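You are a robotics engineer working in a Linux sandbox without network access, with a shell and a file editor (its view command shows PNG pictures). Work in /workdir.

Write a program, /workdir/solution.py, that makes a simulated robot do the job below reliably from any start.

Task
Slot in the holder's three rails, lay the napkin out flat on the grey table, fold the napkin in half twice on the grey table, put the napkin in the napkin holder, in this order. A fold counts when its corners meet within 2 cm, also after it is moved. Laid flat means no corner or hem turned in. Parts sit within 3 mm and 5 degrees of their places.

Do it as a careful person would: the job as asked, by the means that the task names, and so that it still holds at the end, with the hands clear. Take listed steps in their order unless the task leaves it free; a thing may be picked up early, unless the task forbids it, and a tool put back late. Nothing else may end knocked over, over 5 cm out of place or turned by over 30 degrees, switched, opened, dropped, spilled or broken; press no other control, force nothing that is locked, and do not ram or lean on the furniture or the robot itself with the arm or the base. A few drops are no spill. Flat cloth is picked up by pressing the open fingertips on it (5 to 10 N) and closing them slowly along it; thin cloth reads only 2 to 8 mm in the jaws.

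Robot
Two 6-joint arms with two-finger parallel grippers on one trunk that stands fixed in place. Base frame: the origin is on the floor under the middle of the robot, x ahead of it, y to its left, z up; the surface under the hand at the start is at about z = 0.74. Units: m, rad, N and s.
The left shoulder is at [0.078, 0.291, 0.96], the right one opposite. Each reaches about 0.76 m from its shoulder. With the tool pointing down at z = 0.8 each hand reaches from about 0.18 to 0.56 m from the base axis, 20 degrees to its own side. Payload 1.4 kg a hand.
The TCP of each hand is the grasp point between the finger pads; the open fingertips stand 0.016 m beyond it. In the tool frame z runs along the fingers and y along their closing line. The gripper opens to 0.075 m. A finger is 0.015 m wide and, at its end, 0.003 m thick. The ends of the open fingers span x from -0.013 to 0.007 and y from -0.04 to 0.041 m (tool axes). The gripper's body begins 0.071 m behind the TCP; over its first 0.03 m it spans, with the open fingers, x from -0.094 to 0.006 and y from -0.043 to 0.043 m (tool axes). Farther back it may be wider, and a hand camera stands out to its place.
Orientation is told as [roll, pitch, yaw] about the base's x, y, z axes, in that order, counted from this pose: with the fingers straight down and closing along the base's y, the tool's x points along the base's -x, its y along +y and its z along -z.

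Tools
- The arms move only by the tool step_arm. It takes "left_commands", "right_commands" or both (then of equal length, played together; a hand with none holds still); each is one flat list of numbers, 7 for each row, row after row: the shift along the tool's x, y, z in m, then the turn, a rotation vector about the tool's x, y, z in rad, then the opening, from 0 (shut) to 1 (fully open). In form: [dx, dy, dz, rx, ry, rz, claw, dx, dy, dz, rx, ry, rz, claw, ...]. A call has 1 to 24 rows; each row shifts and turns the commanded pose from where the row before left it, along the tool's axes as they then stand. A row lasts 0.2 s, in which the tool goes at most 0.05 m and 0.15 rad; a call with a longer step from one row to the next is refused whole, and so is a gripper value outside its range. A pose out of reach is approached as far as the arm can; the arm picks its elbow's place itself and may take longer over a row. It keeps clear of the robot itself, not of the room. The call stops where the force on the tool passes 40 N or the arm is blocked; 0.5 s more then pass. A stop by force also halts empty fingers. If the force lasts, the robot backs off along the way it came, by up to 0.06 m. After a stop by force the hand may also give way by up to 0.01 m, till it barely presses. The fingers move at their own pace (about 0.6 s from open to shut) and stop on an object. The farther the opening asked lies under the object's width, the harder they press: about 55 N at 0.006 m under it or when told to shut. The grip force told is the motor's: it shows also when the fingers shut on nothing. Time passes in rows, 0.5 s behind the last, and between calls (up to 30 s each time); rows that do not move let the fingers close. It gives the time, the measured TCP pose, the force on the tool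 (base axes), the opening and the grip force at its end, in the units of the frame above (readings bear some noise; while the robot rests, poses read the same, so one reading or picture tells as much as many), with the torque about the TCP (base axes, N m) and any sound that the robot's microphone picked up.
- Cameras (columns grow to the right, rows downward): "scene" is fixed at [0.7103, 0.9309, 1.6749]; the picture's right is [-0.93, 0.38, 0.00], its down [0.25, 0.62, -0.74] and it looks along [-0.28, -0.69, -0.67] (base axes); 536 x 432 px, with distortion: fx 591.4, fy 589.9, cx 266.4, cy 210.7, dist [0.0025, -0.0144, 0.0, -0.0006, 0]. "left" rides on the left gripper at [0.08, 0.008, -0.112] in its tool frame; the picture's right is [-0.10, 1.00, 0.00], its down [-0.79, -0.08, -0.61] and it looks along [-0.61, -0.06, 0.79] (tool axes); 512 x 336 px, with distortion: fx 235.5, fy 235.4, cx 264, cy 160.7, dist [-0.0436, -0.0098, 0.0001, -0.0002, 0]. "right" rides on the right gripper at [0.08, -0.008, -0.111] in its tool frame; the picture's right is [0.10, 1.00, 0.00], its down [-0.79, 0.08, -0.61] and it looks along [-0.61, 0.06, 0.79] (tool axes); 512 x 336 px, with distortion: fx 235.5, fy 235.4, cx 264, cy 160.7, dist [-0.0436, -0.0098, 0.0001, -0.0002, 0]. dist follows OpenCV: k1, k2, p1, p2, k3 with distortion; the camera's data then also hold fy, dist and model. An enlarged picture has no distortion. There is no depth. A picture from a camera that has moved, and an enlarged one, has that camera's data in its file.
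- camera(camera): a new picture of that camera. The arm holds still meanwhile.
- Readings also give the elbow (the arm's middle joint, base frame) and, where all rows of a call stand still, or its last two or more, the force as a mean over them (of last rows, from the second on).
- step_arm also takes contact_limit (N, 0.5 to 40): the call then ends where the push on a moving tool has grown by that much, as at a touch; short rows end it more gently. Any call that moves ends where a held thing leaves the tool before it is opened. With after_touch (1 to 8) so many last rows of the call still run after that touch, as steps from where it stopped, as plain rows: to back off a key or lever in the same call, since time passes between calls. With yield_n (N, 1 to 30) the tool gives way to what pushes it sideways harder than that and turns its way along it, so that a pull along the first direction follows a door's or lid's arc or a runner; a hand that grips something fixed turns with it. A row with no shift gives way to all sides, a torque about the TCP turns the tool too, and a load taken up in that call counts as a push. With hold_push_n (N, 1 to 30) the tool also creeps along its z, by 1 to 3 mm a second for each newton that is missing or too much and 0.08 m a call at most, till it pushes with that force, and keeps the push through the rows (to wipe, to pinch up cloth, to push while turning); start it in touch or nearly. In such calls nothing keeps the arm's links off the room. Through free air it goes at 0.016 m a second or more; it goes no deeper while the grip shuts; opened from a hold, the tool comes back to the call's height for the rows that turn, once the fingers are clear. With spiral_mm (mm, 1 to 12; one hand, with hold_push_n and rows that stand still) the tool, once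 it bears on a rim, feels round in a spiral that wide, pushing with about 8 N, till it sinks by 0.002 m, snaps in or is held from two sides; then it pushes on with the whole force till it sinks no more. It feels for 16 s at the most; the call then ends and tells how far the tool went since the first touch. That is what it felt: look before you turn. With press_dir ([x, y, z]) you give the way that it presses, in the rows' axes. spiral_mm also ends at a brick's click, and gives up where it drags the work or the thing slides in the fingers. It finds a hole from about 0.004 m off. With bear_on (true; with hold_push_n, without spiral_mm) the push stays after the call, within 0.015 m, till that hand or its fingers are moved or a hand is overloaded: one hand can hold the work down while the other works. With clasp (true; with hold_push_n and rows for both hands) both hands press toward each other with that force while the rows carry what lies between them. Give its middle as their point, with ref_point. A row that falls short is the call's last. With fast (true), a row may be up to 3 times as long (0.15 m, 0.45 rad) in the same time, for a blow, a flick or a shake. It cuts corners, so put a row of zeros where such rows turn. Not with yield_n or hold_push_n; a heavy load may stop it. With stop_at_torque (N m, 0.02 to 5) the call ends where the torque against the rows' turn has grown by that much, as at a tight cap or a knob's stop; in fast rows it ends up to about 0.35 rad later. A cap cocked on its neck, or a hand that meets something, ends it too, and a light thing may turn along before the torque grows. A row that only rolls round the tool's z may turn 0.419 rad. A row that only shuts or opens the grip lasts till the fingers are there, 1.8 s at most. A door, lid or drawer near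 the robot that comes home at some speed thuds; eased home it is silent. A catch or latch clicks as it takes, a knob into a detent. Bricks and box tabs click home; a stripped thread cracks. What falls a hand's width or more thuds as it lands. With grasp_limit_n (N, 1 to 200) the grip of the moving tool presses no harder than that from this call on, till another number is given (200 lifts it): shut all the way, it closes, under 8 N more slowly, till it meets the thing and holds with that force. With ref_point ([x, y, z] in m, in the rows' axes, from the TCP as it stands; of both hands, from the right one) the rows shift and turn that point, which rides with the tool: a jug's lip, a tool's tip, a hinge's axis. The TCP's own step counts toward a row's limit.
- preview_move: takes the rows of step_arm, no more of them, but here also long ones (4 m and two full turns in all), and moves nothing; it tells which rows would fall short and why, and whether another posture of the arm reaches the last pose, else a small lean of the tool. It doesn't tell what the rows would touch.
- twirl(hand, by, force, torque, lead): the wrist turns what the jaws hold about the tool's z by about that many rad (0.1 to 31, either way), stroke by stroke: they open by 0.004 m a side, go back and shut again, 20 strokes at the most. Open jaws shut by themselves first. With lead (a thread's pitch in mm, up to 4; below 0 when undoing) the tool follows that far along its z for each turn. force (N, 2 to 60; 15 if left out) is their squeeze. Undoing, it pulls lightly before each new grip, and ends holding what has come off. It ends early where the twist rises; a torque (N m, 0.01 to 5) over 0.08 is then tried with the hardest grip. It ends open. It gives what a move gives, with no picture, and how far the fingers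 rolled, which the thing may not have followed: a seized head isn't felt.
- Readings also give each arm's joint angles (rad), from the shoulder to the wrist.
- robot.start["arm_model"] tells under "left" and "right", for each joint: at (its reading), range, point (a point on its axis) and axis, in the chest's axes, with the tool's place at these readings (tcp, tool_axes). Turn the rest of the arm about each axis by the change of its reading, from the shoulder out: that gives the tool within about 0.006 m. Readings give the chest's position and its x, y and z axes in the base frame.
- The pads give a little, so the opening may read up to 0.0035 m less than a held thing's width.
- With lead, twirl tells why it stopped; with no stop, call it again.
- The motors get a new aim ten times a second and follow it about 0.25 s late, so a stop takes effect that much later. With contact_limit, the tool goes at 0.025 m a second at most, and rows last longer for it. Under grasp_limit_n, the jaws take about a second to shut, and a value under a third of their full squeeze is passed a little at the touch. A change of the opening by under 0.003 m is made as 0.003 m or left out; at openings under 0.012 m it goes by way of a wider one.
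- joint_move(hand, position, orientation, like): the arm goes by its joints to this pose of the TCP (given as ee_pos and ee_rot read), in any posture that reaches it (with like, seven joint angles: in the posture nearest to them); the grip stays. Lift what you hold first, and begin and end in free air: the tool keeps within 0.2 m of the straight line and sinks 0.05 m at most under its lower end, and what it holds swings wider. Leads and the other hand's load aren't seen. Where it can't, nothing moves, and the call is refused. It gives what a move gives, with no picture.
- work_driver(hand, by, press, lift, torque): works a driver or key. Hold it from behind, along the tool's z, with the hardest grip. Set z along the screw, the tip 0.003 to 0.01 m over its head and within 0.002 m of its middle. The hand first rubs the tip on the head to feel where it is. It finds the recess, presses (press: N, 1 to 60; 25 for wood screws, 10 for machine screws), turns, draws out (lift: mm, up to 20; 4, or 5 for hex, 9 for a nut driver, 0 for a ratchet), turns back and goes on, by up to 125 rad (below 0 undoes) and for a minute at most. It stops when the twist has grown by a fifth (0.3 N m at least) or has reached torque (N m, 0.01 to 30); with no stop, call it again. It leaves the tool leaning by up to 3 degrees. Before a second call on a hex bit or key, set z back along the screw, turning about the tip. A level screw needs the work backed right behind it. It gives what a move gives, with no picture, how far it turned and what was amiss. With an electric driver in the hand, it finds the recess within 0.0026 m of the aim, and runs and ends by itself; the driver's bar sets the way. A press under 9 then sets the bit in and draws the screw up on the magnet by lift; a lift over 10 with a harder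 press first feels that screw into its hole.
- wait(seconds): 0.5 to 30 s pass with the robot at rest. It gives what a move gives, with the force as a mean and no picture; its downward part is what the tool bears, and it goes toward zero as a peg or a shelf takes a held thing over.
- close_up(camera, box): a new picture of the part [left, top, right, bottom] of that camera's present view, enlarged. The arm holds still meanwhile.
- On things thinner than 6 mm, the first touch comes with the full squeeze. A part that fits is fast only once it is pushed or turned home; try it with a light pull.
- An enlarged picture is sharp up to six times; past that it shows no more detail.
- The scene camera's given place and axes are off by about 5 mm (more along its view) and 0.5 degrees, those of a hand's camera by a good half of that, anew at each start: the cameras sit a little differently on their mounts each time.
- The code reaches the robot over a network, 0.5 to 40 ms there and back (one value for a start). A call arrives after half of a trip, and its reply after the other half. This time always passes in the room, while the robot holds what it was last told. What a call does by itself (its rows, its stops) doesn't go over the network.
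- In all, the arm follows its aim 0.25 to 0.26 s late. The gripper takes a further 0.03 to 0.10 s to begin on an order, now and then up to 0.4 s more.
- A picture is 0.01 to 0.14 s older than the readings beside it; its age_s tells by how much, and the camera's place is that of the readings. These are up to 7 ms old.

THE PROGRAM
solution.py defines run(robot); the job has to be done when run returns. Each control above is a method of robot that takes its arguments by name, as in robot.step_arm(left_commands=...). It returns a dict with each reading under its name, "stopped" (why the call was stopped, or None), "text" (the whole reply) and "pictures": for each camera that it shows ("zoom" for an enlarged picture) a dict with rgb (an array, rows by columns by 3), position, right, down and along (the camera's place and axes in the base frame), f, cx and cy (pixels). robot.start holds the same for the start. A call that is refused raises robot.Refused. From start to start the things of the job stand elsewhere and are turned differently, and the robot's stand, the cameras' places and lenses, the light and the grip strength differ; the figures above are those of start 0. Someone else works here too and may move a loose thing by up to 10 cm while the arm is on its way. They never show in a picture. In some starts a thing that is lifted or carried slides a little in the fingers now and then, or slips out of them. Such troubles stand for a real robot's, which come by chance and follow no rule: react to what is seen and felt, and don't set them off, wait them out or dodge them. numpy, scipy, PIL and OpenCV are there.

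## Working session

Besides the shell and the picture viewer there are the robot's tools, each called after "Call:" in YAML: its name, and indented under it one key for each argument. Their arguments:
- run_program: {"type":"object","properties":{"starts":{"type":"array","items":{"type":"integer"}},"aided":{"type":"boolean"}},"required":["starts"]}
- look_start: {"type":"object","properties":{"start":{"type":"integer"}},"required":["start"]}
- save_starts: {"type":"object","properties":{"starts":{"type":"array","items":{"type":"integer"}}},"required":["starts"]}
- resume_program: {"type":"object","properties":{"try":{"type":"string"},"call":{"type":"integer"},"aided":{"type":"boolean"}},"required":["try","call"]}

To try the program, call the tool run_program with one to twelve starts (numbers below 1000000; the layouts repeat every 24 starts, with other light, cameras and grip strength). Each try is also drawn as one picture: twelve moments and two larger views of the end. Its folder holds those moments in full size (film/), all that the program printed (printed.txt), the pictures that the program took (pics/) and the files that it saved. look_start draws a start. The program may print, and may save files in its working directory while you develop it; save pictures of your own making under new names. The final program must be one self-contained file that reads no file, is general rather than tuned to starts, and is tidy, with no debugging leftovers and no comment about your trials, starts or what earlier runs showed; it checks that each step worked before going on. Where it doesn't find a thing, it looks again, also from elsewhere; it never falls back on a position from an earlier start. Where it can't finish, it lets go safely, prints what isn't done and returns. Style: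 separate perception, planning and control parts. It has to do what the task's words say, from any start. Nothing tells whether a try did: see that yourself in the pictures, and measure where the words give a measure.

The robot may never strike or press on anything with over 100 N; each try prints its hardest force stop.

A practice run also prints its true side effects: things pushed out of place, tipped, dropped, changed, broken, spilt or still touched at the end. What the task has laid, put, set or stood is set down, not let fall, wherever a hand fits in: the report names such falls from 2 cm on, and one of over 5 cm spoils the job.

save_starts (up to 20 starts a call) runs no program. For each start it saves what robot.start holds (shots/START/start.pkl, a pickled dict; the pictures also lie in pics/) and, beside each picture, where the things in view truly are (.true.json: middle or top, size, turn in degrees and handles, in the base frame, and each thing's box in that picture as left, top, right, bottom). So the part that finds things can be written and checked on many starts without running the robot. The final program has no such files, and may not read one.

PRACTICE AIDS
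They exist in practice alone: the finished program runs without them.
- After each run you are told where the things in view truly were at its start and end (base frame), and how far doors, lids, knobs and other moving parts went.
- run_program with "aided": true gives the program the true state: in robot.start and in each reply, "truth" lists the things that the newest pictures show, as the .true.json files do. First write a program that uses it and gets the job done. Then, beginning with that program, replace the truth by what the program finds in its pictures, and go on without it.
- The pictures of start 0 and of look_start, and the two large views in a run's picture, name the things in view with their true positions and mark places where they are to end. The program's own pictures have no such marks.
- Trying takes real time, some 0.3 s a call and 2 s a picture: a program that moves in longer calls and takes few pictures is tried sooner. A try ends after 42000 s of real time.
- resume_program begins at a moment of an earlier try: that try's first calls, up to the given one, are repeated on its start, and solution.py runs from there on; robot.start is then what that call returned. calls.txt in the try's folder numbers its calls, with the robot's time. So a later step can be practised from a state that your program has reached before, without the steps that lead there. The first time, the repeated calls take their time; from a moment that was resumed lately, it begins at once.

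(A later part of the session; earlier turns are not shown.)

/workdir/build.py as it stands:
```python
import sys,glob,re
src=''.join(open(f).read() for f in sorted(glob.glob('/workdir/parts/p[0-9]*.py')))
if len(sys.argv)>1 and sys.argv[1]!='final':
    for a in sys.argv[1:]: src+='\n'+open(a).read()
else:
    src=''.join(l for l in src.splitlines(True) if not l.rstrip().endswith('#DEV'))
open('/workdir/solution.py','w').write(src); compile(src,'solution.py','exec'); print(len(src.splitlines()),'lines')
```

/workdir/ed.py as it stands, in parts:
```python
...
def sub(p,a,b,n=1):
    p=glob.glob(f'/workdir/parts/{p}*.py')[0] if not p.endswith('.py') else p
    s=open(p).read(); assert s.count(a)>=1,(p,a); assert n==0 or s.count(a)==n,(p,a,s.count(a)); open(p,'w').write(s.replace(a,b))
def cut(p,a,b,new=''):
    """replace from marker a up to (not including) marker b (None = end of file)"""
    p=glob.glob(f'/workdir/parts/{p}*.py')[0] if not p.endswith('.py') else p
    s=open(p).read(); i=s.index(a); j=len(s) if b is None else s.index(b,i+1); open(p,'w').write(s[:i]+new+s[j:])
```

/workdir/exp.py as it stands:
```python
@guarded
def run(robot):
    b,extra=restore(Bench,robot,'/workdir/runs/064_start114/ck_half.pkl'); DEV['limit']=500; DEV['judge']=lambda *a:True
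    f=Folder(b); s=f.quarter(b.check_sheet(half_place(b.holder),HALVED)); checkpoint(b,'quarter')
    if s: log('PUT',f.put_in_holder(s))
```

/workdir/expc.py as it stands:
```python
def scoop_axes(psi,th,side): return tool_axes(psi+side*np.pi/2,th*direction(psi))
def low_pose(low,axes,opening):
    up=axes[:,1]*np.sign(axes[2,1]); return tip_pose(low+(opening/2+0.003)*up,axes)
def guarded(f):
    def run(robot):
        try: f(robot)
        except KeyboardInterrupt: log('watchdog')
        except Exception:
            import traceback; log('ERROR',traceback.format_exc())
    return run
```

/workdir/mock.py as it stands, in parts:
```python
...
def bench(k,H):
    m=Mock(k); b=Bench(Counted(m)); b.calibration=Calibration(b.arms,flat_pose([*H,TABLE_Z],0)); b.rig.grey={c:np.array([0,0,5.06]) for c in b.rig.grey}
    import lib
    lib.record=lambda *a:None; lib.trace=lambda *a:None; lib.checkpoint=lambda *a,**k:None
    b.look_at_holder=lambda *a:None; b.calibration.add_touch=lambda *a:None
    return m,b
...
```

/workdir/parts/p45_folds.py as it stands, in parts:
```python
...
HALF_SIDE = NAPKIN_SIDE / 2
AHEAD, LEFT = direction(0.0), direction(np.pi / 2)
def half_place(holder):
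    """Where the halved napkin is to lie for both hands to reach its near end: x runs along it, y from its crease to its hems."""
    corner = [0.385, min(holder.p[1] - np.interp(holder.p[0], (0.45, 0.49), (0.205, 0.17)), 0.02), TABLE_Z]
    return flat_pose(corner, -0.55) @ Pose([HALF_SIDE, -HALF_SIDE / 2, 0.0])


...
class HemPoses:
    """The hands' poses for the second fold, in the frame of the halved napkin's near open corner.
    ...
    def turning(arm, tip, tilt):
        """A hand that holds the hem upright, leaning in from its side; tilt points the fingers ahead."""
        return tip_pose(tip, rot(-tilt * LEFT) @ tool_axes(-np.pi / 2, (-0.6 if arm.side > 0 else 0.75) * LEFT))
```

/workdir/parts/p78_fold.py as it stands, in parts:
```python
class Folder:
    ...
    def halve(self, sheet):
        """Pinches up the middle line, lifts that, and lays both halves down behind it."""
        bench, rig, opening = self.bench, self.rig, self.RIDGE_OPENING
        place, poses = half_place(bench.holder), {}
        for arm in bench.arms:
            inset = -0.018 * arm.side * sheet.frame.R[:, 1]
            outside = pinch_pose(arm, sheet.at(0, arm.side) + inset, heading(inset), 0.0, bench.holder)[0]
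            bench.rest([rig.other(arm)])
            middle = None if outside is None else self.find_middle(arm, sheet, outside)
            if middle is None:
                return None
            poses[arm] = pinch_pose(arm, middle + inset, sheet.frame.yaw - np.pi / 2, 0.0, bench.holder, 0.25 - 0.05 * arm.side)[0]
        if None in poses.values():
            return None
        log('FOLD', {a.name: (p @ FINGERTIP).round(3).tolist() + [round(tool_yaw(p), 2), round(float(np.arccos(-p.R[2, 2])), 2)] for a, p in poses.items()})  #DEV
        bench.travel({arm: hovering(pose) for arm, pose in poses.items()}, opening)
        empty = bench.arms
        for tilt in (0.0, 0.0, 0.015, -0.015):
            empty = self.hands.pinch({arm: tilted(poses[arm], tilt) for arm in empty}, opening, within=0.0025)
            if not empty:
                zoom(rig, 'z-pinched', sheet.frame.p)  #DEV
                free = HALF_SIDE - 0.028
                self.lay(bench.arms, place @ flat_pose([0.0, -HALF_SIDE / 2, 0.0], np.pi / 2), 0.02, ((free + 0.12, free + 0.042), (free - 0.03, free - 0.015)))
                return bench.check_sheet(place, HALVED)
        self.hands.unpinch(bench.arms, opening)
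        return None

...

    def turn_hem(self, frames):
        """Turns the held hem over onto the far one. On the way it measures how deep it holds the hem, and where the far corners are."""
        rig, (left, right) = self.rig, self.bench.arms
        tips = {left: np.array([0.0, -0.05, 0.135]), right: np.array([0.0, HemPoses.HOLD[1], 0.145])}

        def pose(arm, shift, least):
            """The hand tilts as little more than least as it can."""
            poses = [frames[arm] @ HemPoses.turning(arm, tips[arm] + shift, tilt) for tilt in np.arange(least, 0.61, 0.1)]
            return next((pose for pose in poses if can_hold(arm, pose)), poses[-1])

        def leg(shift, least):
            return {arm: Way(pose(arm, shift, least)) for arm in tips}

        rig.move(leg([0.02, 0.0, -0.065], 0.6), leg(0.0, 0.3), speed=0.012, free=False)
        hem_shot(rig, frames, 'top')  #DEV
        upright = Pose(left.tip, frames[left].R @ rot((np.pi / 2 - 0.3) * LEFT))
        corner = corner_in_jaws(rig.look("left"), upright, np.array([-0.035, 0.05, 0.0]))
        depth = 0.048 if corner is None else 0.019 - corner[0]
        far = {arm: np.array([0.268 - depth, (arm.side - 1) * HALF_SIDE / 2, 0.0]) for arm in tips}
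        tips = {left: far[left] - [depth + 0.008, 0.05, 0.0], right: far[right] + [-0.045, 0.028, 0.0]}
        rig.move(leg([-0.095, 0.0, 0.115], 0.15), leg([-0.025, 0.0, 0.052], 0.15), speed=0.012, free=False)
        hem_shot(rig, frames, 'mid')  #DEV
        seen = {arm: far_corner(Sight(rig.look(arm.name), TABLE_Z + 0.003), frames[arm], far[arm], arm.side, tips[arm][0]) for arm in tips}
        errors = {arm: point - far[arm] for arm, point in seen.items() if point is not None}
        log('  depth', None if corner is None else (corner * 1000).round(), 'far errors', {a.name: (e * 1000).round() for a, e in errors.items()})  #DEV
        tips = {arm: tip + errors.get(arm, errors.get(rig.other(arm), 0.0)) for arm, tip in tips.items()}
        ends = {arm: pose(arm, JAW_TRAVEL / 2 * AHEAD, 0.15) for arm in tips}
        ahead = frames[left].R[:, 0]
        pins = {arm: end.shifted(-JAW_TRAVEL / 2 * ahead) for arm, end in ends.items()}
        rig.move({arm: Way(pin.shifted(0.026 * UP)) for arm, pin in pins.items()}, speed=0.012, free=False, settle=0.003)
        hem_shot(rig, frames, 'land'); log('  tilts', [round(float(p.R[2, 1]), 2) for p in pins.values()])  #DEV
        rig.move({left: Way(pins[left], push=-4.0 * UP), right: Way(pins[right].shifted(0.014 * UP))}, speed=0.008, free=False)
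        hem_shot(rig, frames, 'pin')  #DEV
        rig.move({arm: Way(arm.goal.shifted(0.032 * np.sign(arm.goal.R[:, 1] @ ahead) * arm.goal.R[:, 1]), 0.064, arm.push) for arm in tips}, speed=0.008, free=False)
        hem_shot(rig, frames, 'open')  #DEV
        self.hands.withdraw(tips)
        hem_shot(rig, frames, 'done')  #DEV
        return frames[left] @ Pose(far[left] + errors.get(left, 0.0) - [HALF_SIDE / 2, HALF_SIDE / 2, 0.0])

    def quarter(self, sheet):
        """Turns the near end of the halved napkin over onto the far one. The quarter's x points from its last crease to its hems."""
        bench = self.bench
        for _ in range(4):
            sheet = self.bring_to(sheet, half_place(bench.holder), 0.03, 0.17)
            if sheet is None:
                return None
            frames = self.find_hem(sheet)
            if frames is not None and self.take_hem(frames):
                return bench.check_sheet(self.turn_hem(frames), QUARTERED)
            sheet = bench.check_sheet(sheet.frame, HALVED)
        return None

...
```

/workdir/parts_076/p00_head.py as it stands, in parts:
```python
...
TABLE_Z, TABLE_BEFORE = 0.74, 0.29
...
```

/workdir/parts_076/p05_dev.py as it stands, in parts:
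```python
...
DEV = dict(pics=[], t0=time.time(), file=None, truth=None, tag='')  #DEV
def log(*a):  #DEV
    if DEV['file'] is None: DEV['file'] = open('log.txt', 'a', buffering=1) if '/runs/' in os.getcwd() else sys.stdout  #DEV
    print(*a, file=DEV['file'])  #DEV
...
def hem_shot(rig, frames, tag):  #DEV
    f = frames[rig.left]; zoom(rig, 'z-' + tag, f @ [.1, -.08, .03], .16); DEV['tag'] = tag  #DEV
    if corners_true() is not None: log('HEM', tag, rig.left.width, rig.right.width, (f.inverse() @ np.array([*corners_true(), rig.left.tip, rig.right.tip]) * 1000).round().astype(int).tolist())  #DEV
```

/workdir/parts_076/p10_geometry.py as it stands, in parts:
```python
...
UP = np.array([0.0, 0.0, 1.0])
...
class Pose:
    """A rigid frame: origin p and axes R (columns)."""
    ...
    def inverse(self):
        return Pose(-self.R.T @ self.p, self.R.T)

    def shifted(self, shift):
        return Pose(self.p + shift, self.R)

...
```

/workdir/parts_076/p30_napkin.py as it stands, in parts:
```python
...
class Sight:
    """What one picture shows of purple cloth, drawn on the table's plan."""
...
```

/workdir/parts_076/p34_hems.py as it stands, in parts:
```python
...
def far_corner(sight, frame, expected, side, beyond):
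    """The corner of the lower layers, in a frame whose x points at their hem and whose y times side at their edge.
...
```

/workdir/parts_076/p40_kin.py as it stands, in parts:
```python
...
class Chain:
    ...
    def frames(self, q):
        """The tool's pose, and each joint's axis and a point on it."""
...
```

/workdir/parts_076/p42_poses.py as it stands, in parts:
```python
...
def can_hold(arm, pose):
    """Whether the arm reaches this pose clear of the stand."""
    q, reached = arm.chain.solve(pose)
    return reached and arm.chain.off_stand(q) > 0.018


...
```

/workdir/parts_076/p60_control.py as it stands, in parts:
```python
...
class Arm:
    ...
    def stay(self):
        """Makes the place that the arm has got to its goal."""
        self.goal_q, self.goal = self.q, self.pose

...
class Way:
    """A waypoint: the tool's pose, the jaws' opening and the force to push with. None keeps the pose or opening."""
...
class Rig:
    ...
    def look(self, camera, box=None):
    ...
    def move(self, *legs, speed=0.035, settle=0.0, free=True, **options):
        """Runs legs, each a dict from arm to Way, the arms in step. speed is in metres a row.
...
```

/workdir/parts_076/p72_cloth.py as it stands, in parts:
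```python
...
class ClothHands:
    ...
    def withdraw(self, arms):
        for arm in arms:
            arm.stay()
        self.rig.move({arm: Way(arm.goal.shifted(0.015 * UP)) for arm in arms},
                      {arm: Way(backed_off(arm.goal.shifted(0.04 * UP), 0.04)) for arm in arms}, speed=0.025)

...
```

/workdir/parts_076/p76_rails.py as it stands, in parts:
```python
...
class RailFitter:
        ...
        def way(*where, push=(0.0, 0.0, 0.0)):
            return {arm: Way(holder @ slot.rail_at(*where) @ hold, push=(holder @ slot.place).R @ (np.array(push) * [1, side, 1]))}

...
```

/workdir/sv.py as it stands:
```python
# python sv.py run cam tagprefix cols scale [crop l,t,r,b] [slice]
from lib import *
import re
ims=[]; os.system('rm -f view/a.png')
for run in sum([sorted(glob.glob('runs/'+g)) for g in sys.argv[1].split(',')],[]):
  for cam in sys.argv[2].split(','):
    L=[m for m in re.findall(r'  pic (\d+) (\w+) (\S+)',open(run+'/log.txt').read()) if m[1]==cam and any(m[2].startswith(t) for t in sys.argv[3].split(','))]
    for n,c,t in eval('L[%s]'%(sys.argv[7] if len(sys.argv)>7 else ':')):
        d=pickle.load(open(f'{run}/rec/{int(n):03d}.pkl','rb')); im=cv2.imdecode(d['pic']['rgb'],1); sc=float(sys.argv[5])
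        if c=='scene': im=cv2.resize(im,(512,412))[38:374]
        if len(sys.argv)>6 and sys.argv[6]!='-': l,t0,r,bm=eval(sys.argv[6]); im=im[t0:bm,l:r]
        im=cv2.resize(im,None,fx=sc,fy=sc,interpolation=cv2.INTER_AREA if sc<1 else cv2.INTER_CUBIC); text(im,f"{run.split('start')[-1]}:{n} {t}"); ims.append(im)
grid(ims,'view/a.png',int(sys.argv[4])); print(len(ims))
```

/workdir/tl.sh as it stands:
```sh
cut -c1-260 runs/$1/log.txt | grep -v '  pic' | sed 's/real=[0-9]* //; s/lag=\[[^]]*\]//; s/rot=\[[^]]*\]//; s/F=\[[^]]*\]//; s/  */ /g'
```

```bash
cd /workdir && sh tl.sh 077_start114 | grep -v '^ t=' | cut -c1-220; python sv.py '077*' scene,left,right z-,pan,under,ready,in 6 0.55
```

```text
 cal chi 0.0 err [0. 0. 0.]
 cal chi 0.0 err [0. 0. 0.]
NAPKIN check2 open 0.52 top 0.758 [[360, 20, 741], [642, -161, 741], [653, -172, 742], [384, 23, 741]] sides [ 24. 335. 16. 332.]
GAPS2 xy gaps [ 16. 24. 317. 332. 335. 350.]
SHEET [ 465. -133.] -0.62 [341. 165.] rim [14. 5. 5. 5. 4.] unseen 0 place [ 483. -137.] -0.55
 corner left (-1, 1) 131 [-8.2 -8.2 0. ] 0.067
 corner right (-1, -1) 130 [ 1.4 -2.8 0. ] 0.067
 TEXT right hand out of reach, approached as far as the arm can: row 2 (row 2: the arm would meet the robot's body; short by 0.02 m and 0.017 rad)
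 RESYNC left [ 0. 0. 2. 6. -2. 0.] 396.0 
 RESYNC refused
 TEXT right hand out of reach, approached as far as the arm can: row 1 (row 1: the arm would meet the robot's body; short by 0.023 m and 0.017 rad)
 RESYNC left [0. 0. 2. 0. 1. 0.] 398.0 
 RESYNC refused
 pressed left [-0.6 0.3 -0.8] tilt -0.1
 TEXT right hand out of reach, approached as far as the arm can: row 1 (row 1: the arm would meet the robot's body; short by 0.011 m and 0.017 rad)
 RESYNC refused
NAPKIN z-pan open 0.52 top 0.758 [[360, 20, 741], [642, -161, 741], [653, -172, 742], [384, 23, 741]] sides [ 24. 335. 16. 332.]
NAPKIN z-under open 0.52 top 0.758 [[339, -9, 741], [632, -157, 741], [644, -167, 742], [363, -6, 741]] sides [ 24. 328. 16. 324.]
 TEXT right hand out of reach, approached as far as the arm can: row 1 (row 1: the arm would meet the robot's body; short by 0.012 m and 0.017 rad)
 RESYNC left [ 2. 3. 0. 0. -1. 0.] 406.5 
 RESYNC refused
 scooped 0.0413 -36.0
 TEXT right hand out of reach, approached as far as the arm can: row 1 (row 1: the arm would meet the robot's body; short by 0.014 m and 0.017 rad)
 RESYNC left [-2. 0. 0. 0. 0. -1.] 408.5 
 RESYNC refused
NAPKIN check2 open 0.52 top 0.758 [[336, -8, 741], [632, -157, 741], [644, -167, 742], [360, -4, 741]] sides [ 24. 331. 16. 327.]
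GAPS2 xy gaps [ 16. 24. 312. 327. 331. 347.]
SHEET [ 453. -151.] -0.51 [341. 165.] rim [14. 6. 6. 4. 3.] unseen 0 place [ 465. -133.] -0.62
SLIDE ('right', array([ 0.453, -0.151, 0.74 ]), array([ 0.483, -0.137, 0.74 ]), -0.04)
 pressed right [ 0.5 0.5 -0.9] tilt 0.0
NAPKIN check2 open 0.52 top 0.758 [[363, 2, 741], [656, -163, 741], [667, -173, 742], [387, 6, 741]] sides [ 24. 336. 15. 332.]
GAPS2 xy gaps [ 15. 24. 318. 332. 336. 351.]
SHEET [ 478. -143.] -0.57 [337. 164.] rim [12. 7. 7. 7. 6.] unseen 0 place [ 483. -137.] -0.55
 corner left (-1, 1) 130 [ -9.6 -13.1 0. ] 0.092
 corner right (-1, -1) 130 [ 6.7 -8.1 0. ] 0.113
 pressed left [ 0. 0.5 -0.9] tilt 0.0
NAPKIN z-pan open 0.52 top 0.758 [[364, 1, 741], [656, -163, 741], [667, -173, 742], [387, 5, 741]] sides [ 23. 335. 15. 332.]
NAPKIN z-under open 0.5 top 0.758 [[347, -29, 741], [647, -160, 741], [659, -169, 742], [369, -26, 741]] sides [ 22. 327. 15. 323.]
 scooped 0.002 -36.0
NAPKIN z-ready open 0.45 top 0.855 [[359, 14, 746], [643, -166, 741], [654, -177, 742], [375, 9, 742]] sides [ 17. 336. 16. 335.]
HEM ready 0.0749 0.002 [[-11, -1, 6], [326, 0, 1], [341, -4, 2], [6, 3, 2], [10, 13, 123], [49, -100, 93]]
 hem across [0.005 0.026]
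 hem across [-0.02 0.014]
NAPKIN z-aside open 0.49 top 0.8 [[369, 11, 759], [643, -165, 741], [653, -176, 742], [378, 6, 751]] sides [ 13. 326. 15. 330.]
HEM aside 0.0749 0.002 [[-1, 1, 19], [325, 1, 1], [339, -3, 2], [10, 2, 11], [45, -55, 41], [48, -135, 46]]
NAPKIN z-top open 0.36 top 0.913 [[358, 12, 901], [550, -127, 741], [560, -136, 742], [364, 13, 885]] sides [ 17. 286. 13. 285.]
HEM top 0.002 0.002 [[-10, -4, 161], [226, -17, 1], [240, -20, 2], [-6, 0, 145], [3, -51, 138], [20, -129, 152]]
NAPKIN z-mid open 0.28 top 0.824 [[456, -51, 820], [549, -126, 741], [558, -136, 742], [462, -49, 804]] sides [ 17. 143. 13. 144.]
HEM mid 0.002 0.002 [[106, -4, 80], [225, -17, 1], [238, -21, 2], [110, 1, 64], [112, -52, 54], [153, -129, 54]]
 depth [-44. 50. 18.] far errors {'left': array([ 39., -16., 0.]), 'right': array([13., 47., 0.])}
NAPKIN z-land open 0.26 top 0.794 [[492, -92, 785], [564, -139, 741], [573, -149, 742], [502, -95, 768]] sides [20. 97. 13. 93.]
HEM land 0.002 0.002 [[159, -19, 45], [245, -20, 1], [258, -24, 2], [169, -16, 28], [172, -66, 24], [191, -84, 26]]
 tilts [0.43, 0.52]
NAPKIN z-pin open 0.25 top 0.788 [[497, -96, 778], [567, -141, 741], [577, -150, 743], [508, -101, 760]] sides [22. 91. 14. 86.]
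HEM pin 0.002 0.002 [[165, -20, 38], [248, -20, 1], [261, -22, 3], [177, -18, 20], [176, -68, 14], [196, -80, 20]]
NAPKIN z-open open 0.26 top 0.793 [[490, -89, 770], [568, -146, 741], [577, -157, 742], [509, -98, 763]] sides [ 22. 101. 14. 92.]
HEM open 0.0637 0.0644 [[155, -18, 30], [252, -24, 1], [265, -28, 2], [176, -15, 23], [203, -70, 23], [219, -77, 36]]
NAPKIN z-done open 0.26 top 0.778 [[478, -82, 748], [568, -146, 741], [577, -156, 742], [496, -90, 748]] sides [ 20. 111. 13. 105.]
HEM done 0.0637 0.0644 [[141, -18, 8], [252, -24, 1], [265, -27, 2], [161, -15, 8], [187, -47, 86], [208, -104, 106]]
NAPKIN check4 open 0.26 top 0.778 [[478, -82, 748], [568, -146, 741], [577, -156, 742], [496, -90, 748]] sides [ 20. 111. 13. 105.]
GAPS4 xy gaps [ 13. 20. 91. 104. 110. 124.]
SHEET [ 459. -169.] -0.62 [172. 167.] rim [22. 16. 11. 9. 8.] unseen 0 place [ 452. -160.] -0.57
CHECKPOINT quarter call 357
 holder left score 0.27 agree 125 2
 cal chi 0.7 err [ -1.3 4.8 -0.7 -13.5 -3.7 0. ]
SLIDE ('right', array([ 0.459, -0.169, 0.74 ]), array([ 0.534, -0.143, 0.74 ]), -0.86)
 pressed right [ 1.3 0.8 -0.5] tilt 0.2
NAPKIN check4 open 0.26 top 0.777 [[595, -97, 748], [612, -206, 741], [611, -220, 742], [603, -115, 748]] sides [ 20. 111. 14. 105.]
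GAPS4 xy gaps [ 14. 20. 91. 105. 110. 124.]
SHEET [ 517. -142.] -1.41 [176. 165.] rim [22. 16. 12. 9. 9.] unseen 0 place [ 534. -143.] -1.48
 over left 473 [8.1 3.8 0. ] 0.018 [166. 169.]
 pressed right [ 0.9 -0.8 -0.5] tilt -0.1
NAPKIN z-pan open 0.26 top 0.776 [[596, -97, 748], [612, -206, 741], [611, -220, 742], [597, -113, 758]] sides [ 19. 110. 14. 109.]
NAPKIN z-under open 0.25 top 0.776 [[595, -51, 748], [610, -161, 741], [609, -175, 742], [596, -67, 758]] sides [ 19. 111. 14. 110.]
 scooped 0.0026 -48.0
NAPKIN z-laid open 0.25 top 0.801 [[644, 158, 749], [604, 120, 750], [601, 111, 750], [633, 148, 749]] sides [15. 55. 9. 49.]
NAPKIN check4 open 0.28 top 0.778 [[646, 158, 749], [604, 120, 750], [601, 111, 750], [633, 147, 749]] sides [17. 57. 9. 48.]
GAPS4 xy gaps [ 9. 17. 40. 48. 57. 65.]
SHEET [544. 216.] -1.6 [188. 175.] rim [22. 17. 17. 13. 12.] unseen 0 place [541. 207.] -1.55
PUT <<run_path>.Sheet object at 0x7f65f63e9730>
30
```

View /workdir/view/a.png

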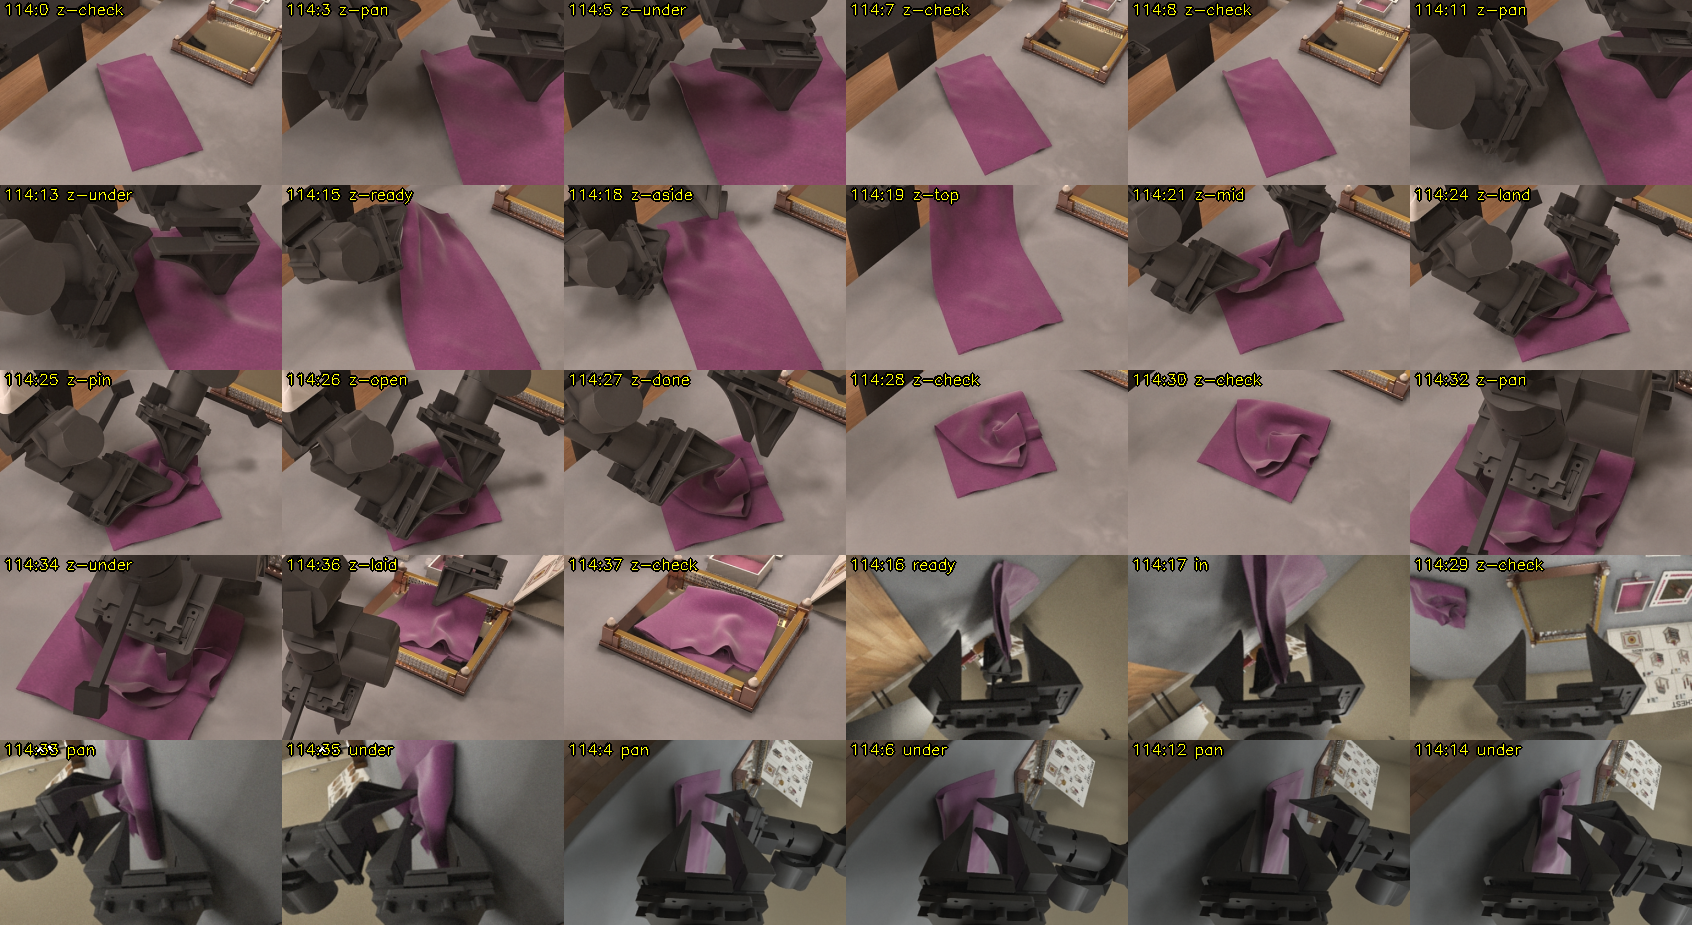

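```bash
cd /workdir && for r in 073 074; do grep -h 'HEM\|depth\|corner ' runs/${r}_start114/log.txt | cut -c1-200; echo; done; cat parts/p34*.py parts/p32*.py parts/p42*.py; python sv.py '077*' left,right top,mid,aside 3 1.0
```

```text
  corner left (-1, 1) 132 [-9.1 -7.9  0. ] 0.067
  corner right (-1, -1) 96 [ 1.2 -2.   0. ] 0.048
HEM ready 0.0739 0.002 [[-30, -23, 9], [301, 0, 1], [314, -3, 2], [-21, -21, 8], [-24, -90, 45], [37, -97, 91]]
HEM aside 0.0739 0.002 [[-16, -11, 42], [299, -1, 1], [310, -3, 2], [106, -75, 2], [48, -54, 44], [36, -135, 41]]
HEM top 0.0017 0.002 [[-16, -14, 185], [207, 1, 1], [218, -2, 2], [33, -95, 55], [2, -50, 136], [11, -126, 149]]
HEM mid 0.0017 0.002 [[133, -11, 109], [205, 1, 1], [216, -1, 2], [119, -165, 1], [135, -51, 58], [152, -132, 50]]
  depth [-42.  50.  17.] far errors {'left': array([9., 3., 0.]), 'right': array([-5., -9.,  0.])}
HEM land 0.0017 0.002 [[155, -10, 75], [205, 1, 1], [216, -1, 2], [120, -165, 1], [164, -51, 27], [175, -137, 27]]
HEM done 0.0297 0.03 [[230, -20, 1], [205, 1, 1], [216, -1, 3], [120, -165, 1], [198, 20, 110], [207, -206, 101]]

  corner left (-1, 1) 131 [-8.7 -8.   0. ] 0.066
  corner right (-1, -1) 94 [ 0.8 -1.5  0. ] 0.034
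HEM ready 0.0739 0.002 [[-14, -3, 5], [322, -1, 1], [337, -3, 2], [1, 3, 1], [8, 73, 136], [37, -103, 91]]
HEM aside 0.0739 0.002 [[3, 5, 27], [321, 0, 1], [334, -4, 2], [11, 5, 20], [50, -56, 44], [35, -139, 43]]
HEM top 0.002 0.002 [[-13, 0, 163], [222, -15, 1], [235, -17, 2], [-8, 0, 151], [4, -50, 135], [10, -130, 151]]
HEM mid 0.002 0.002 [[153, 0, 69], [223, -14, 1], [235, -17, 2], [154, 0, 56], [162, -51, 42], [166, -131, 51]]
  depth [-27.  50.  10.] far errors {'left': array([ 18., -15.,   0.]), 'right': array([ -3., -25.,   0.])}
HEM land 0.002 0.002 [[178, -18, 49], [224, -15, 1], [237, -18, 1], [179, -18, 35], [202, -68, 28], [193, -152, 26]]
HEM done 0.03 0.0304 [[253, -21, 4], [224, -15, 1], [236, -17, 3], [258, -23, 1], [229, 3, 91], [226, -223, 101]]



def cloth_across(view, point, across):
    """From where to where the cloth crosses the line through this point. None if it does not."""
    steps = np.arange(-70, 71) * 0.001
    cloth = steps[ndimage.binary_opening(view.sample(view.purple, view.project(point + steps[:, None] * across)) > 0.12, np.ones(2))]
    return cloth[[0, -1]] if len(cloth) else None


def corner_in_jaws(view, frame, expected):
    """The corner of the cloth that lies in the jaws, in a frame whose x runs into the cloth. None if none shows near there.

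    The camera looks along the hem, so the corner is taken to lie at the expected y."""
    cloth = cv2.morphologyEx((view.purple > 0.14).astype(np.uint8), cv2.MORPH_OPEN, np.ones((3, 3), np.uint8))
    labels = ndimage.label(cloth)[0]
    counts = np.bincount(labels[labels > 0], minlength=1)
    if counts.max() < 1000:
        return None
    eye, rays = frame.inverse() @ view.pose.p, view.rays(np.argwhere(labels == counts.argmax())[:, ::-1]) @ frame.R
    rays = rays[rays[:, 1] < -0.4 * np.linalg.norm(rays, axis=1)]
    points = eye + rays * (expected[1] - eye[1]) / rays[:, 1:2]
    points = points[np.abs(points[:, 2] - expected[2]) < 0.03]
    corner = points[points[:, 0].argmin()] if len(points) else None
    return corner if corner is not None and abs(corner[0] - expected[0]) < 0.03 else None


def far_corner(sight, frame, expected, side, beyond):
    """The corner of the lower layers, in a frame whose x points at their hem and whose y times side at their edge.

    Only cloth that lies at more than beyond along x counts. None if the corner does not show near the expected place."""
    local = (frame.inverse() @ TABLE_CHART.points(sight.z) - expected) * [1, side, 1]
    rim = sight.cloth & ndimage.binary_dilation(sight.known & ~sight.cloth)
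    x, y, _ = local[rim & (local[..., 0] > beyond - expected[0]) & (np.abs(local[..., :2]) < (0.05, 0.09)).all(axis=-1)].T
    if len(x) < 15:
        return None
    tip = (x + y).argmax()
    hem, edge = x[(np.abs(y - y[tip] + 0.025) < 0.018) & (x > x[tip] - 0.015)], y[(np.abs(x - x[tip] + 0.02) < 0.015) & (y > y[tip] - 0.012)]
    if len(hem) < 5 or len(edge) < 3:
        return None
    return expected + np.array([np.median(hem) + 0.001, side * (np.median(edge) + 0.001), 0.0])


class Sheet:
    """The napkin lying as a rectangle: frame is its middle, half its half sizes."""

    RIM = np.array([point for s in np.linspace(-1, 1, 12, endpoint=False) for point in ((s, -1), (1, s), (-s, 1), (-1, -s))])

    def __init__(self, frame, half):
        self.frame, self.half = frame, np.array(half, float)

    @classmethod
    def around(cls, napkin, half, yaw):
        """The rectangle of these half sizes, the longer one first, that covers the napkin best, turned as near to yaw as can be."""
        box = cv2.boxPoints(cv2.minAreaRect(napkin.points[:, :2].astype(np.float32)))
        longer = max(box[1] - box[0], box[2] - box[1], key=norm)
        period = np.pi / 2 if half[0] == half[1] else np.pi
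        return cls(flat_pose(at_height(box.mean(axis=0), TABLE_Z), yaw + wrap(heading(longer) - yaw, period)), half)

    def at(self, u, v):
        """The point at these parts of the half sizes."""
        return self.frame @ [u * self.half[0], v * self.half[1], 0.0]

    def outline_in(self, sight):
        local = self.frame.inverse() @ TABLE_CHART.points(TABLE_Z)
        points, seen = sight.outline((np.abs(local[..., :2]) < self.half + 0.02).all(axis=-1))
        return points[seen]

    def fitted(self, points, give=0.004):
        """The rectangle that fits outline points best. Its half sizes may give by about so much."""
        sheet = self
        for scale in (0.02, 0.01, 0.005, 0.003, 0.003):
            local = (sheet.frame.inverse() @ points)[:, :2]
            axis = (np.abs(local) - sheet.half).argmax(axis=1)
            normal = np.eye(2)[axis] * np.sign(local)
            errors = (local * normal).sum(axis=1) - sheet.half[axis]
            slopes = np.c_[normal, local[:, 0] * normal[:, 1] - local[:, 1] * normal[:, 0], np.abs(normal)]
            weights = 1 / (1 + (errors / scale) ** 2) / 0.01 ** 2
            firm = 1 / np.square([0.03, 0.03, 0.3, give, give])
            step = np.linalg.solve(slopes.T @ (weights[:, None] * slopes) + np.diag(firm),
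                                   slopes.T @ (weights * errors) + firm * np.r_[0, 0, 0, self.half - sheet.half])
            sheet = Sheet(sheet.frame @ flat_pose([step[0], step[1], 0.0], step[2]), sheet.half + step[3:])
        return sheet

    def faults(self, sight, points):
        """How far the cloth's outline strays from each point of the rim; nan where the picture doesn't show."""
        rim = np.array([self.at(u, v) for u, v in self.RIM])
        shown = ndimage.map_coordinates(ndimage.binary_erosion(sight.known, iterations=6), TABLE_CHART.index(rim).T, order=0)
        if len(points) == 0:
            return np.full(len(rim), np.nan)
        gaps = np.linalg.norm(rim[:, None, :2] - points[None, :, :2], axis=-1).min(axis=1)
        return np.where(shown, gaps, np.nan)


def measure_sheet(sight, half, yaw, keep_out):
    """The cloth in a picture as a rectangle of about these half sizes, and its rim's faults. None if there is none."""
    napkin = Napkin([sight], keep_out)
    guess = Sheet.around(napkin, half, yaw) if napkin.found else None
    points = [] if guess is None else guess.outline_in(sight)
    if len(points) < 150:
        return None
    sheet = guess.fitted(points)
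    return sheet, sheet.faults(sight, points)


def tip_pose(tip, axes):
    """The tool's pose that has its fingertips at this point."""
    return Pose(np.asarray(tip, float) - axes @ FINGERTIP, axes)


def outward(arm, point):
    return direction(heading(np.asarray(point) - arm.chain.base))


def carry_pose(tip, yaw, lean=0.0):
    """The fingers leaning by so much about their closing line, away from the camera's side."""
    return tip_pose(tip, tool_axes(yaw, lean * direction(yaw)))


def arms_apart(joints):
    """The gap between two arms at these joint angles."""
    return balls_apart(*(arm.chain.body(q) for arm, q in joints.items()))


def clearance(poses):
    return arms_apart({arm: arm.chain.solve(pose)[0] for arm, pose in poses.items()})


def route_clearance(joints, stages):
    """The least gap between the arms, or one and the stand, on swings through stages of joint angles."""
    gaps = []
    for stage in stages:
        for part in np.linspace(0.1, 1, 10):
            now = {arm: q + part * (stage.get(arm, q) - q) for arm, q in joints.items()}
            gaps += [arms_apart(now)] + [arm.chain.off_stand(now[arm]) + 0.013 for arm in stage]
        joints = {**joints, **stage}
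    return min(gaps)


def plan_route(joints, goals, idle):
    """Stages of poses that take the arms from these joint angles to their goals, clear of the robot. Idle arms may make way."""
    singly = [{arm: pose} for arm, pose in goals.items()]
    aside = {arm: rest_pose(arm) for arm in joints if arm in goals or arm in idle}
    halfway = {arm: arm.chain.forward((joints[arm] + arm.chain.solve(pose)[0]) / 2) for arm, pose in goals.items()}
    routes = [[goals], singly, singly[::-1]]
    routes += [[{arm: pose.shifted([out, 0.0, 0.0]) for arm, pose in halfway.items()}, goals] for out in (0.05, 0.1)]
    routes += [[{arm: pose}, goals] for arm, pose in aside.items()] + [[aside, goals]]
    best = (-np.inf, None)
    for route in routes:
        gap = route_clearance(joints, [{arm: arm.chain.solve(pose)[0] for arm, pose in stage.items()} for stage in route])
        best = (gap, route) if gap > best[0] + 0.003 else best
        if gap > 0.025:
            break
    if best[0] < .025 or best[1] is not routes[0]: log(f'  ROUTE gap {best[0]:.3f}', [i for i, r in enumerate(routes) if r is best[1]], [[a.name for a in s] for s in best[1]])  #DEV
    return best[1]


def off_holder(arm, q, holder):
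    """How far the hand, but for its fingertips, keeps from the holder."""
    balls = np.delete(arm.chain.body(q)[9:], 8, axis=0)
    return min(off_box(balls, holder, (BASE_HALF, BASE_HALF, POST_TOP)), balls_apart(balls, np.c_[holder @ PEARLS, [0.011] * 4]))


def can_hold(arm, pose):
    """Whether the arm reaches this pose clear of the stand."""
    q, reached = arm.chain.solve(pose)
    return reached and arm.chain.off_stand(q) > 0.018


def arching(begin, end, part, up):
    """The pose that has gone part of the way from one pose to another, and up of the way in height."""
    pose = begin.toward(end, part)
    return Pose(at_height(pose.p, begin.toward(end, up).p[2]), pose.R)


def can_pinch(arm, pose, holder):
    """Whether the arm reaches this low pose with something to spare, clear of the stand and the holder."""
    wrist = pose @ [-0.044, 0.0, -0.185] - arm.chain.base
    if norm(wrist[:2]) > 0.55 or abs(wrap(tool_yaw(pose) - heading(wrist))) > 2.0:
        return False
    q, reached = arm.chain.solve(pose.shifted(0.008 * outward(arm, pose.p)))
    return reached and arm.chain.off_stand(q) > 0.022 and off_holder(arm, q, holder) > 0.003


def pinch_pose(arm, point, yaw, swerve, holder, lean=0.0):
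    """A reachable pose with both fingertips level at this point, turned from yaw by swerve at most, and its cost.

    It leans by lean or more, if it can."""
    turns = np.arange(-int(swerve / 0.13), int(swerve / 0.13) + 1) * 0.13
    for cost, turn, lean in sorted((abs(turn) + 0.8 * abs(part - lean), turn, part) for turn in turns
                                   for part in np.arange(-6, 7) * 0.1):
        pose = carry_pose(point, yaw + turn, lean)
        if can_pinch(arm, pose, holder):
            return pose, cost
    return None, np.inf


def view_pose(arm, target, yaw, height, slant=0.31):
    """A reachable pose from which the arm's camera, about so high, sees the target clear of the fingers."""
    sight = unit([-0.3, 0.0, 0.95])
    for back in np.arange(0.0, 0.4, 0.03):
        for lift in (height, height - 0.03, height - 0.06):
            eye = target + lift * (UP - slant * direction(yaw)) - back * outward(arm, target)
            eye[0] = max(eye[0], NEAREST_X)
            axes = tool_axes(yaw)
            turn = np.cross(axes @ sight, unit(target - eye))
            axes = rot(unit(turn) * np.arcsin(norm(turn))) @ axes
            pose = Pose(eye - axes @ arm.mount.p, axes)
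            q, reached = arm.chain.solve(pose)
            if reached and pose.p[0] > NEAREST_X and pose.p[2] > TABLE_Z + 0.1 and arm.chain.off_stand(q) > 0.02:
                return pose
    return None


def rest_pose(arm):
    return carry_pose([0.29, 0.42 * arm.side, 0.94], 0.0)


def tool_yaw(pose):
    """The yaw that tool_axes takes for this pose, lean aside."""
    lean = np.cross(-UP, pose.R[:, 2])
    upright = rot(-unit(lean) * np.arccos(np.clip(-pose.R[2, 2], -1, 1))) @ pose.R
    return heading(-upright[:, 0])
3
```

View /workdir/view/a.png

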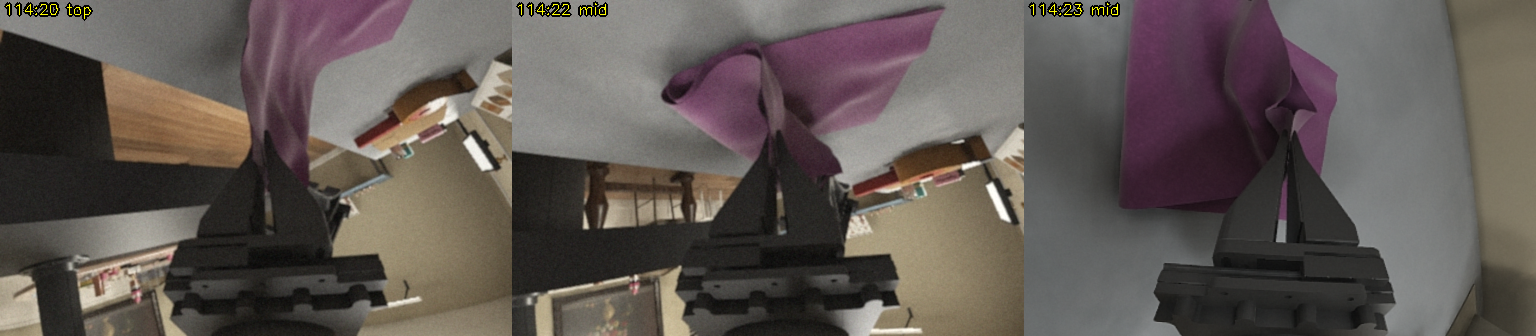

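```bash
cd /workdir && cat ed.py mock2.py | head -80; cat > t60.py <<'EOF'
from ed import *
cut('p34','def corner_in_jaws','def far_corner','')
cut('p78','    def turn_hem','    def quarter','''    def turn_hem(self, frames):
        """Draws the sheet in by the held hem, and turns that over onto the far one, which it looks for on the way."""
        rig, (left, right) = self.rig, self.bench.arms
        ahead = frames[left].R[:, 0]
        corners = {left: np.zeros(3), right: -HALF_SIDE * LEFT}
        grips = {left: HemPoses.GRIP * [-1, 1, 0], right: HemPoses.HOLD * [-1, 1, 0]}
        far = dict.fromkeys(grips, 0.175 * AHEAD)

        def pose(arm, tip, least=0.0):
            """The hand tilts as little more than least as it can."""
            poses = [frames[arm] @ HemPoses.turning(arm, tip, tilt) for tilt in np.arange(least, 0.61, 0.1)]
            return next((pose for pose in poses if can_hold(arm, pose)), poses[-1])

        rig.move(*[{arm: Way(pose(arm, grip + shift, least)) for arm, grip in grips.items()} for shift, least in
                   (([0.05, 0.0, 0.07], 0.6), ([0.03, 0.012, 0.14], 0.3), ([0.03, 0.02, 0.2], 0.2), ([0.03, 0.01, 0.145], 0.1))],
                 speed=0.012, free=False)
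        hem_shot(rig, frames, 'top')  #DEV
        for shifts in (([-0.1, 0.0, 0.115], [-0.06, 0.0, 0.08]), ([-0.015, 0.0, 0.04],)):
            rig.move(*[{arm: Way(pose(arm, far[arm] + grip + shift)) for arm, grip in grips.items()} for shift in shifts], speed=0.012, free=False)
            hem_shot(rig, frames, 'mid')  #DEV
            for arm in grips:
                beyond = (frames[arm].inverse() @ arm.tip)[0] + 0.005
                seen = far_corner(Sight(rig.look(arm.name), TABLE_Z + 0.003), frames[arm], far[arm] + corners[arm], arm.side, beyond)
                log('  far', arm.name, None if seen is None else ((seen - corners[arm]) * 1000).round())  #DEV
                if seen is not None and arm is left:
                    far = {left: seen, right: far[right] + seen - far[left]}
                elif seen is not None:
                    far[right] = far[left] + np.clip(seen[0] - far[left][0], -0.02, 0.02) * AHEAD
        pins = {arm: pose(arm, far[arm] + grip + 0.03 * AHEAD).shifted(-0.03 * ahead) for arm, grip in grips.items()}
        rig.move({arm: Way(pin.shifted(0.024 * UP)) for arm, pin in pins.items()}, speed=0.012, free=False, settle=0.003)
        hem_shot(rig, frames, 'land'); log('  tilts', [round(float(p.R[2, 1]), 2) for p in pins.values()])  #DEV
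        rig.move({left: Way(pins[left], push=-4.0 * UP), right: Way(pins[right].shifted(0.014 * UP))}, speed=0.008, free=False)
        hem_shot(rig, frames, 'pin')  #DEV
        rig.move({arm: Way(arm.goal.shifted(0.032 * np.sign(arm.goal.R[:, 1] @ ahead) * arm.goal.R[:, 1]), 0.064, arm.push) for arm in grips}, speed=0.008, free=False)
        hem_shot(rig, frames, 'open')  #DEV
        left.stay()
        rig.move(*[{arm: Way(arm.goal.shifted(shift)) for arm in grips} for shift in (0.01 * UP, 0.014 * UP + 0.02 * ahead)], speed=0.012, free=False)
        hem_shot(rig, frames, 'swept')  #DEV
        self.hands.withdraw(grips)
        hem_shot(rig, frames, 'done')  #DEV
        return frames[left] @ Pose(far[left] - [HALF_SIDE / 2, HALF_SIDE / 2, 0.0])

''')
sub('p45','corner = [0.385,','corner = [0.4,')
sub('p78','half_place(bench.holder), 0.03, 0.17)','half_place(bench.holder), 0.02, 0.12)')
sub('p78','place, poses = half_place(bench.holder), {}','place, poses = half_place(bench.holder).shifted(-0.015 * AHEAD), {}')
EOF
python t60.py && python build.py expc.py exp.py && timeout 500 python mock2.py '[(.54,.205),(.49,.105)]' 2>&1 | cut -c1-200 | tail -70
```

```text
import glob
def sub(p,a,b,n=1):
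    p=glob.glob(f'/workdir/parts/{p}*.py')[0] if not p.endswith('.py') else p
    s=open(p).read(); assert s.count(a)>=1,(p,a); assert n==0 or s.count(a)==n,(p,a,s.count(a)); open(p,'w').write(s.replace(a,b))
def cut(p,a,b,new=''):
    """replace from marker a up to (not including) marker b (None = end of file)"""
    p=glob.glob(f'/workdir/parts/{p}*.py')[0] if not p.endswith('.py') else p
    s=open(p).read(); i=s.index(a); j=len(s) if b is None else s.index(b,i+1); open(p,'w').write(s[:i]+new+s[j:])
from mock import *
import lib
for H in eval(sys.argv[1]):
    m,b=bench(0,H); f=Folder(b); b.rest(b.arms); lib.DEV['judge']=lambda *a:True
    lib.cloth_across=lambda *a:np.array([-.01,.01]); lib.corner_in_jaws=lambda *a:None; lib.far_corner=lambda *a:None
    sl=f.hands.slide
    def slide(spots,motion): r=sl(spots,motion); m.poly=motion@m.poly; return r
    f.hands.slide=slide
    def wrapm(name,half,get=lambda r,*a:r):
        o=getattr(f,name)
        def g(*a): r=o(*a); m.poly=rect(get(r,*a),half); print(H,name,round(m.t),round(m.mingap,3),round(m.minstand,3)); m.mingap=m.minstand=1; return r
        setattr(f,name,g)
    wrapm('turn_hem',QUARTERED); wrapm('tow_in',QUARTERED); wrapm('lay',HALVED,lambda *a:half_place(b.holder))
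    fr=flat_pose(Spreader(b).place(.44,0),0); m.poly=rect(fr,SPREAD)
    s=f.halve(b.check_sheet(fr,SPREAD)); s=f.quarter(s); print(f.put_in_holder(s))
2673 lines
  slips {'left': np.float64(0.4), 'right': np.float64(-0.4)}
  pressed left [-16.1  12.4 -24.9] tilt -3.5
  pressed right [-17.5  -2.9 -17.4] tilt -3.3
  widths {'left': 0.0025, 'right': 0.0025} 0.045
  widths [0.0025, 0.0025]
  widths [0.0025, 0.0025]
(0.54, 0.205) lay 57 0.057 0.028
SHEET [ 499. -133.] -0.55 [330. 167.] rim [2. 2. 2. 2. 1.] unseen 0 place [ 483. -137.] -0.55
  corner left (-1, 1) 130 [ 1.5 -1.1  0. ] 0.007
  corner right (-1, -1) 134 [ 2.8 -5.6  0. ] 0.003
  pressed left [-17.7  15.6 -31.1] tilt -4.7
  scooped 0.0025 -38.0
  hem across [-0.01  0.01]
  hem across [-0.01  0.01]
  far left None
  far right None
  far left None
  far right None
  tilts [0.39, 0.56]
(0.54, 0.205) turn_hem 124 0.0 0.031
SHEET [440. -88.] -0.55 [164. 165.] rim [2. 2. 2. 1. 1.] unseen 0 place [438. -97.] -0.55
SLIDE ('right', array([ 0.44 , -0.088,  0.74 ]), array([ 0.525, -0.145,  0.74 ]), -0.95)
  pressed right [ -9.1  -1.4 -22.2] tilt 1.2
SHEET [ 519. -140.] -1.5 [165. 164.] rim [2. 2. 2. 1. 1.] unseen 0 place [ 525. -145.] -1.5
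  over left 382 [ 1.5 -5.2  0. ] 0.001 [161. 161.]
  pressed right [-20.7  -6.4 -25.4] tilt 4.1
  scooped 0.0025 -49.0
(0.54, 0.205) tow_in 179 -0.016 0.089
SHEET [541. 211.] -1.57 [164. 164.] rim [2. 1. 1. 1. 1.] unseen 0 place [540. 205.] -1.57
<lib.Sheet object at 0x7f762d9cf290>
  cal chi 0.0 err [0. 0. 0.]
  cal chi 0.0 err [0. 0. 0.]
SHEET [ 440. -226.] 0.0 [330. 331.] rim [2. 2. 1. 1. 1.] unseen 0 place [ 440. -227.] 0.0
  over left 631 [ 1.2 -1.6  0. ] 0.005 [330. 332.]
  corner left (-1, np.float64(1.0)) 133 [0.6 2.5 0. ] -0.0
  corner left (1, np.float64(1.0)) 130 [-2.5 -1.   0. ] 0.01
  over right 446 [-0.2 -1.7  0. ] -0.007 [329. 330.]
  corner right (-1, np.float64(-1.0)) 133 [ 0.3 -0.8  0. ] 0.011
  corner right (1, np.float64(-1.0)) 135 [ 3.1 -0.9  0. ] 0.008
FOLD {'left': [0.44, -0.078, 0.74, -1.57, 0.3], 'right': [0.441, -0.375, 0.74, -1.57, 0.3]}
  slips {'left': np.float64(0.5), 'right': np.float64(0.0)}
  pressed left [-16.7  19.7 -32.7] tilt -3.7
  pressed right [-19.9   2.2 -18.4] tilt -3.7
  widths {'left': 0.0025, 'right': 0.0025} 0.045
  widths [0.0025, 0.0025]
  widths [0.0025, 0.0025]
(0.49, 0.105) lay 58 0.068 0.032
SHEET [ 499. -217.] -0.55 [330. 167.] rim [3. 2. 2. 1. 1.] unseen 0 place [ 483. -222.] -0.55
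  corner left (-1, 1) 130 [ 1.2 -2.4  0. ] 0.009
  corner right (-1, -1) 134 [ 2.5 -5.9  0. ] 0.0
  pressed left [-19.5  32.2 -43.9] tilt -4.5
  scooped 0.0025 -30.0
  hem across [-0.01  0.01]
  hem across [-0.01  0.01]
  far left None
  far right None
  far left None
  far right None
  tilts [0.56, 0.0]
(0.49, 0.105) turn_hem 128 0.004 0.03
SHEET [ 439. -173.] -0.55 [164. 166.] rim [2. 2. 1. 1. 1.] unseen 0 place [ 437. -182.] -0.55
SLIDE ('right', array([ 0.439, -0.173,  0.74 ]), array([ 0.475, -0.245,  0.74 ]), -0.95)
  pressed right [ -8.6   0.4 -19.6] tilt 1.1
SHEET [ 468. -239.] -1.5 [165. 164.] rim [2. 2. 2. 1. 1.] unseen 0 place [ 475. -245.] -1.5
  over left 395 [ 0.6 -4.1  0. ] -0.004 [161. 162.]
  pressed right [-16.6  -0.1 -17.4] tilt 3.2
  scooped 0.0025 -55.0
(0.49, 0.105) tow_in 184 -0.011 0.085
SHEET [492. 111.] -1.57 [164. 165.] rim [2. 1. 1. 1. 1.] unseen 0 place [490. 105.] -1.57
<lib.Sheet object at 0x7f762d9ce090>
```

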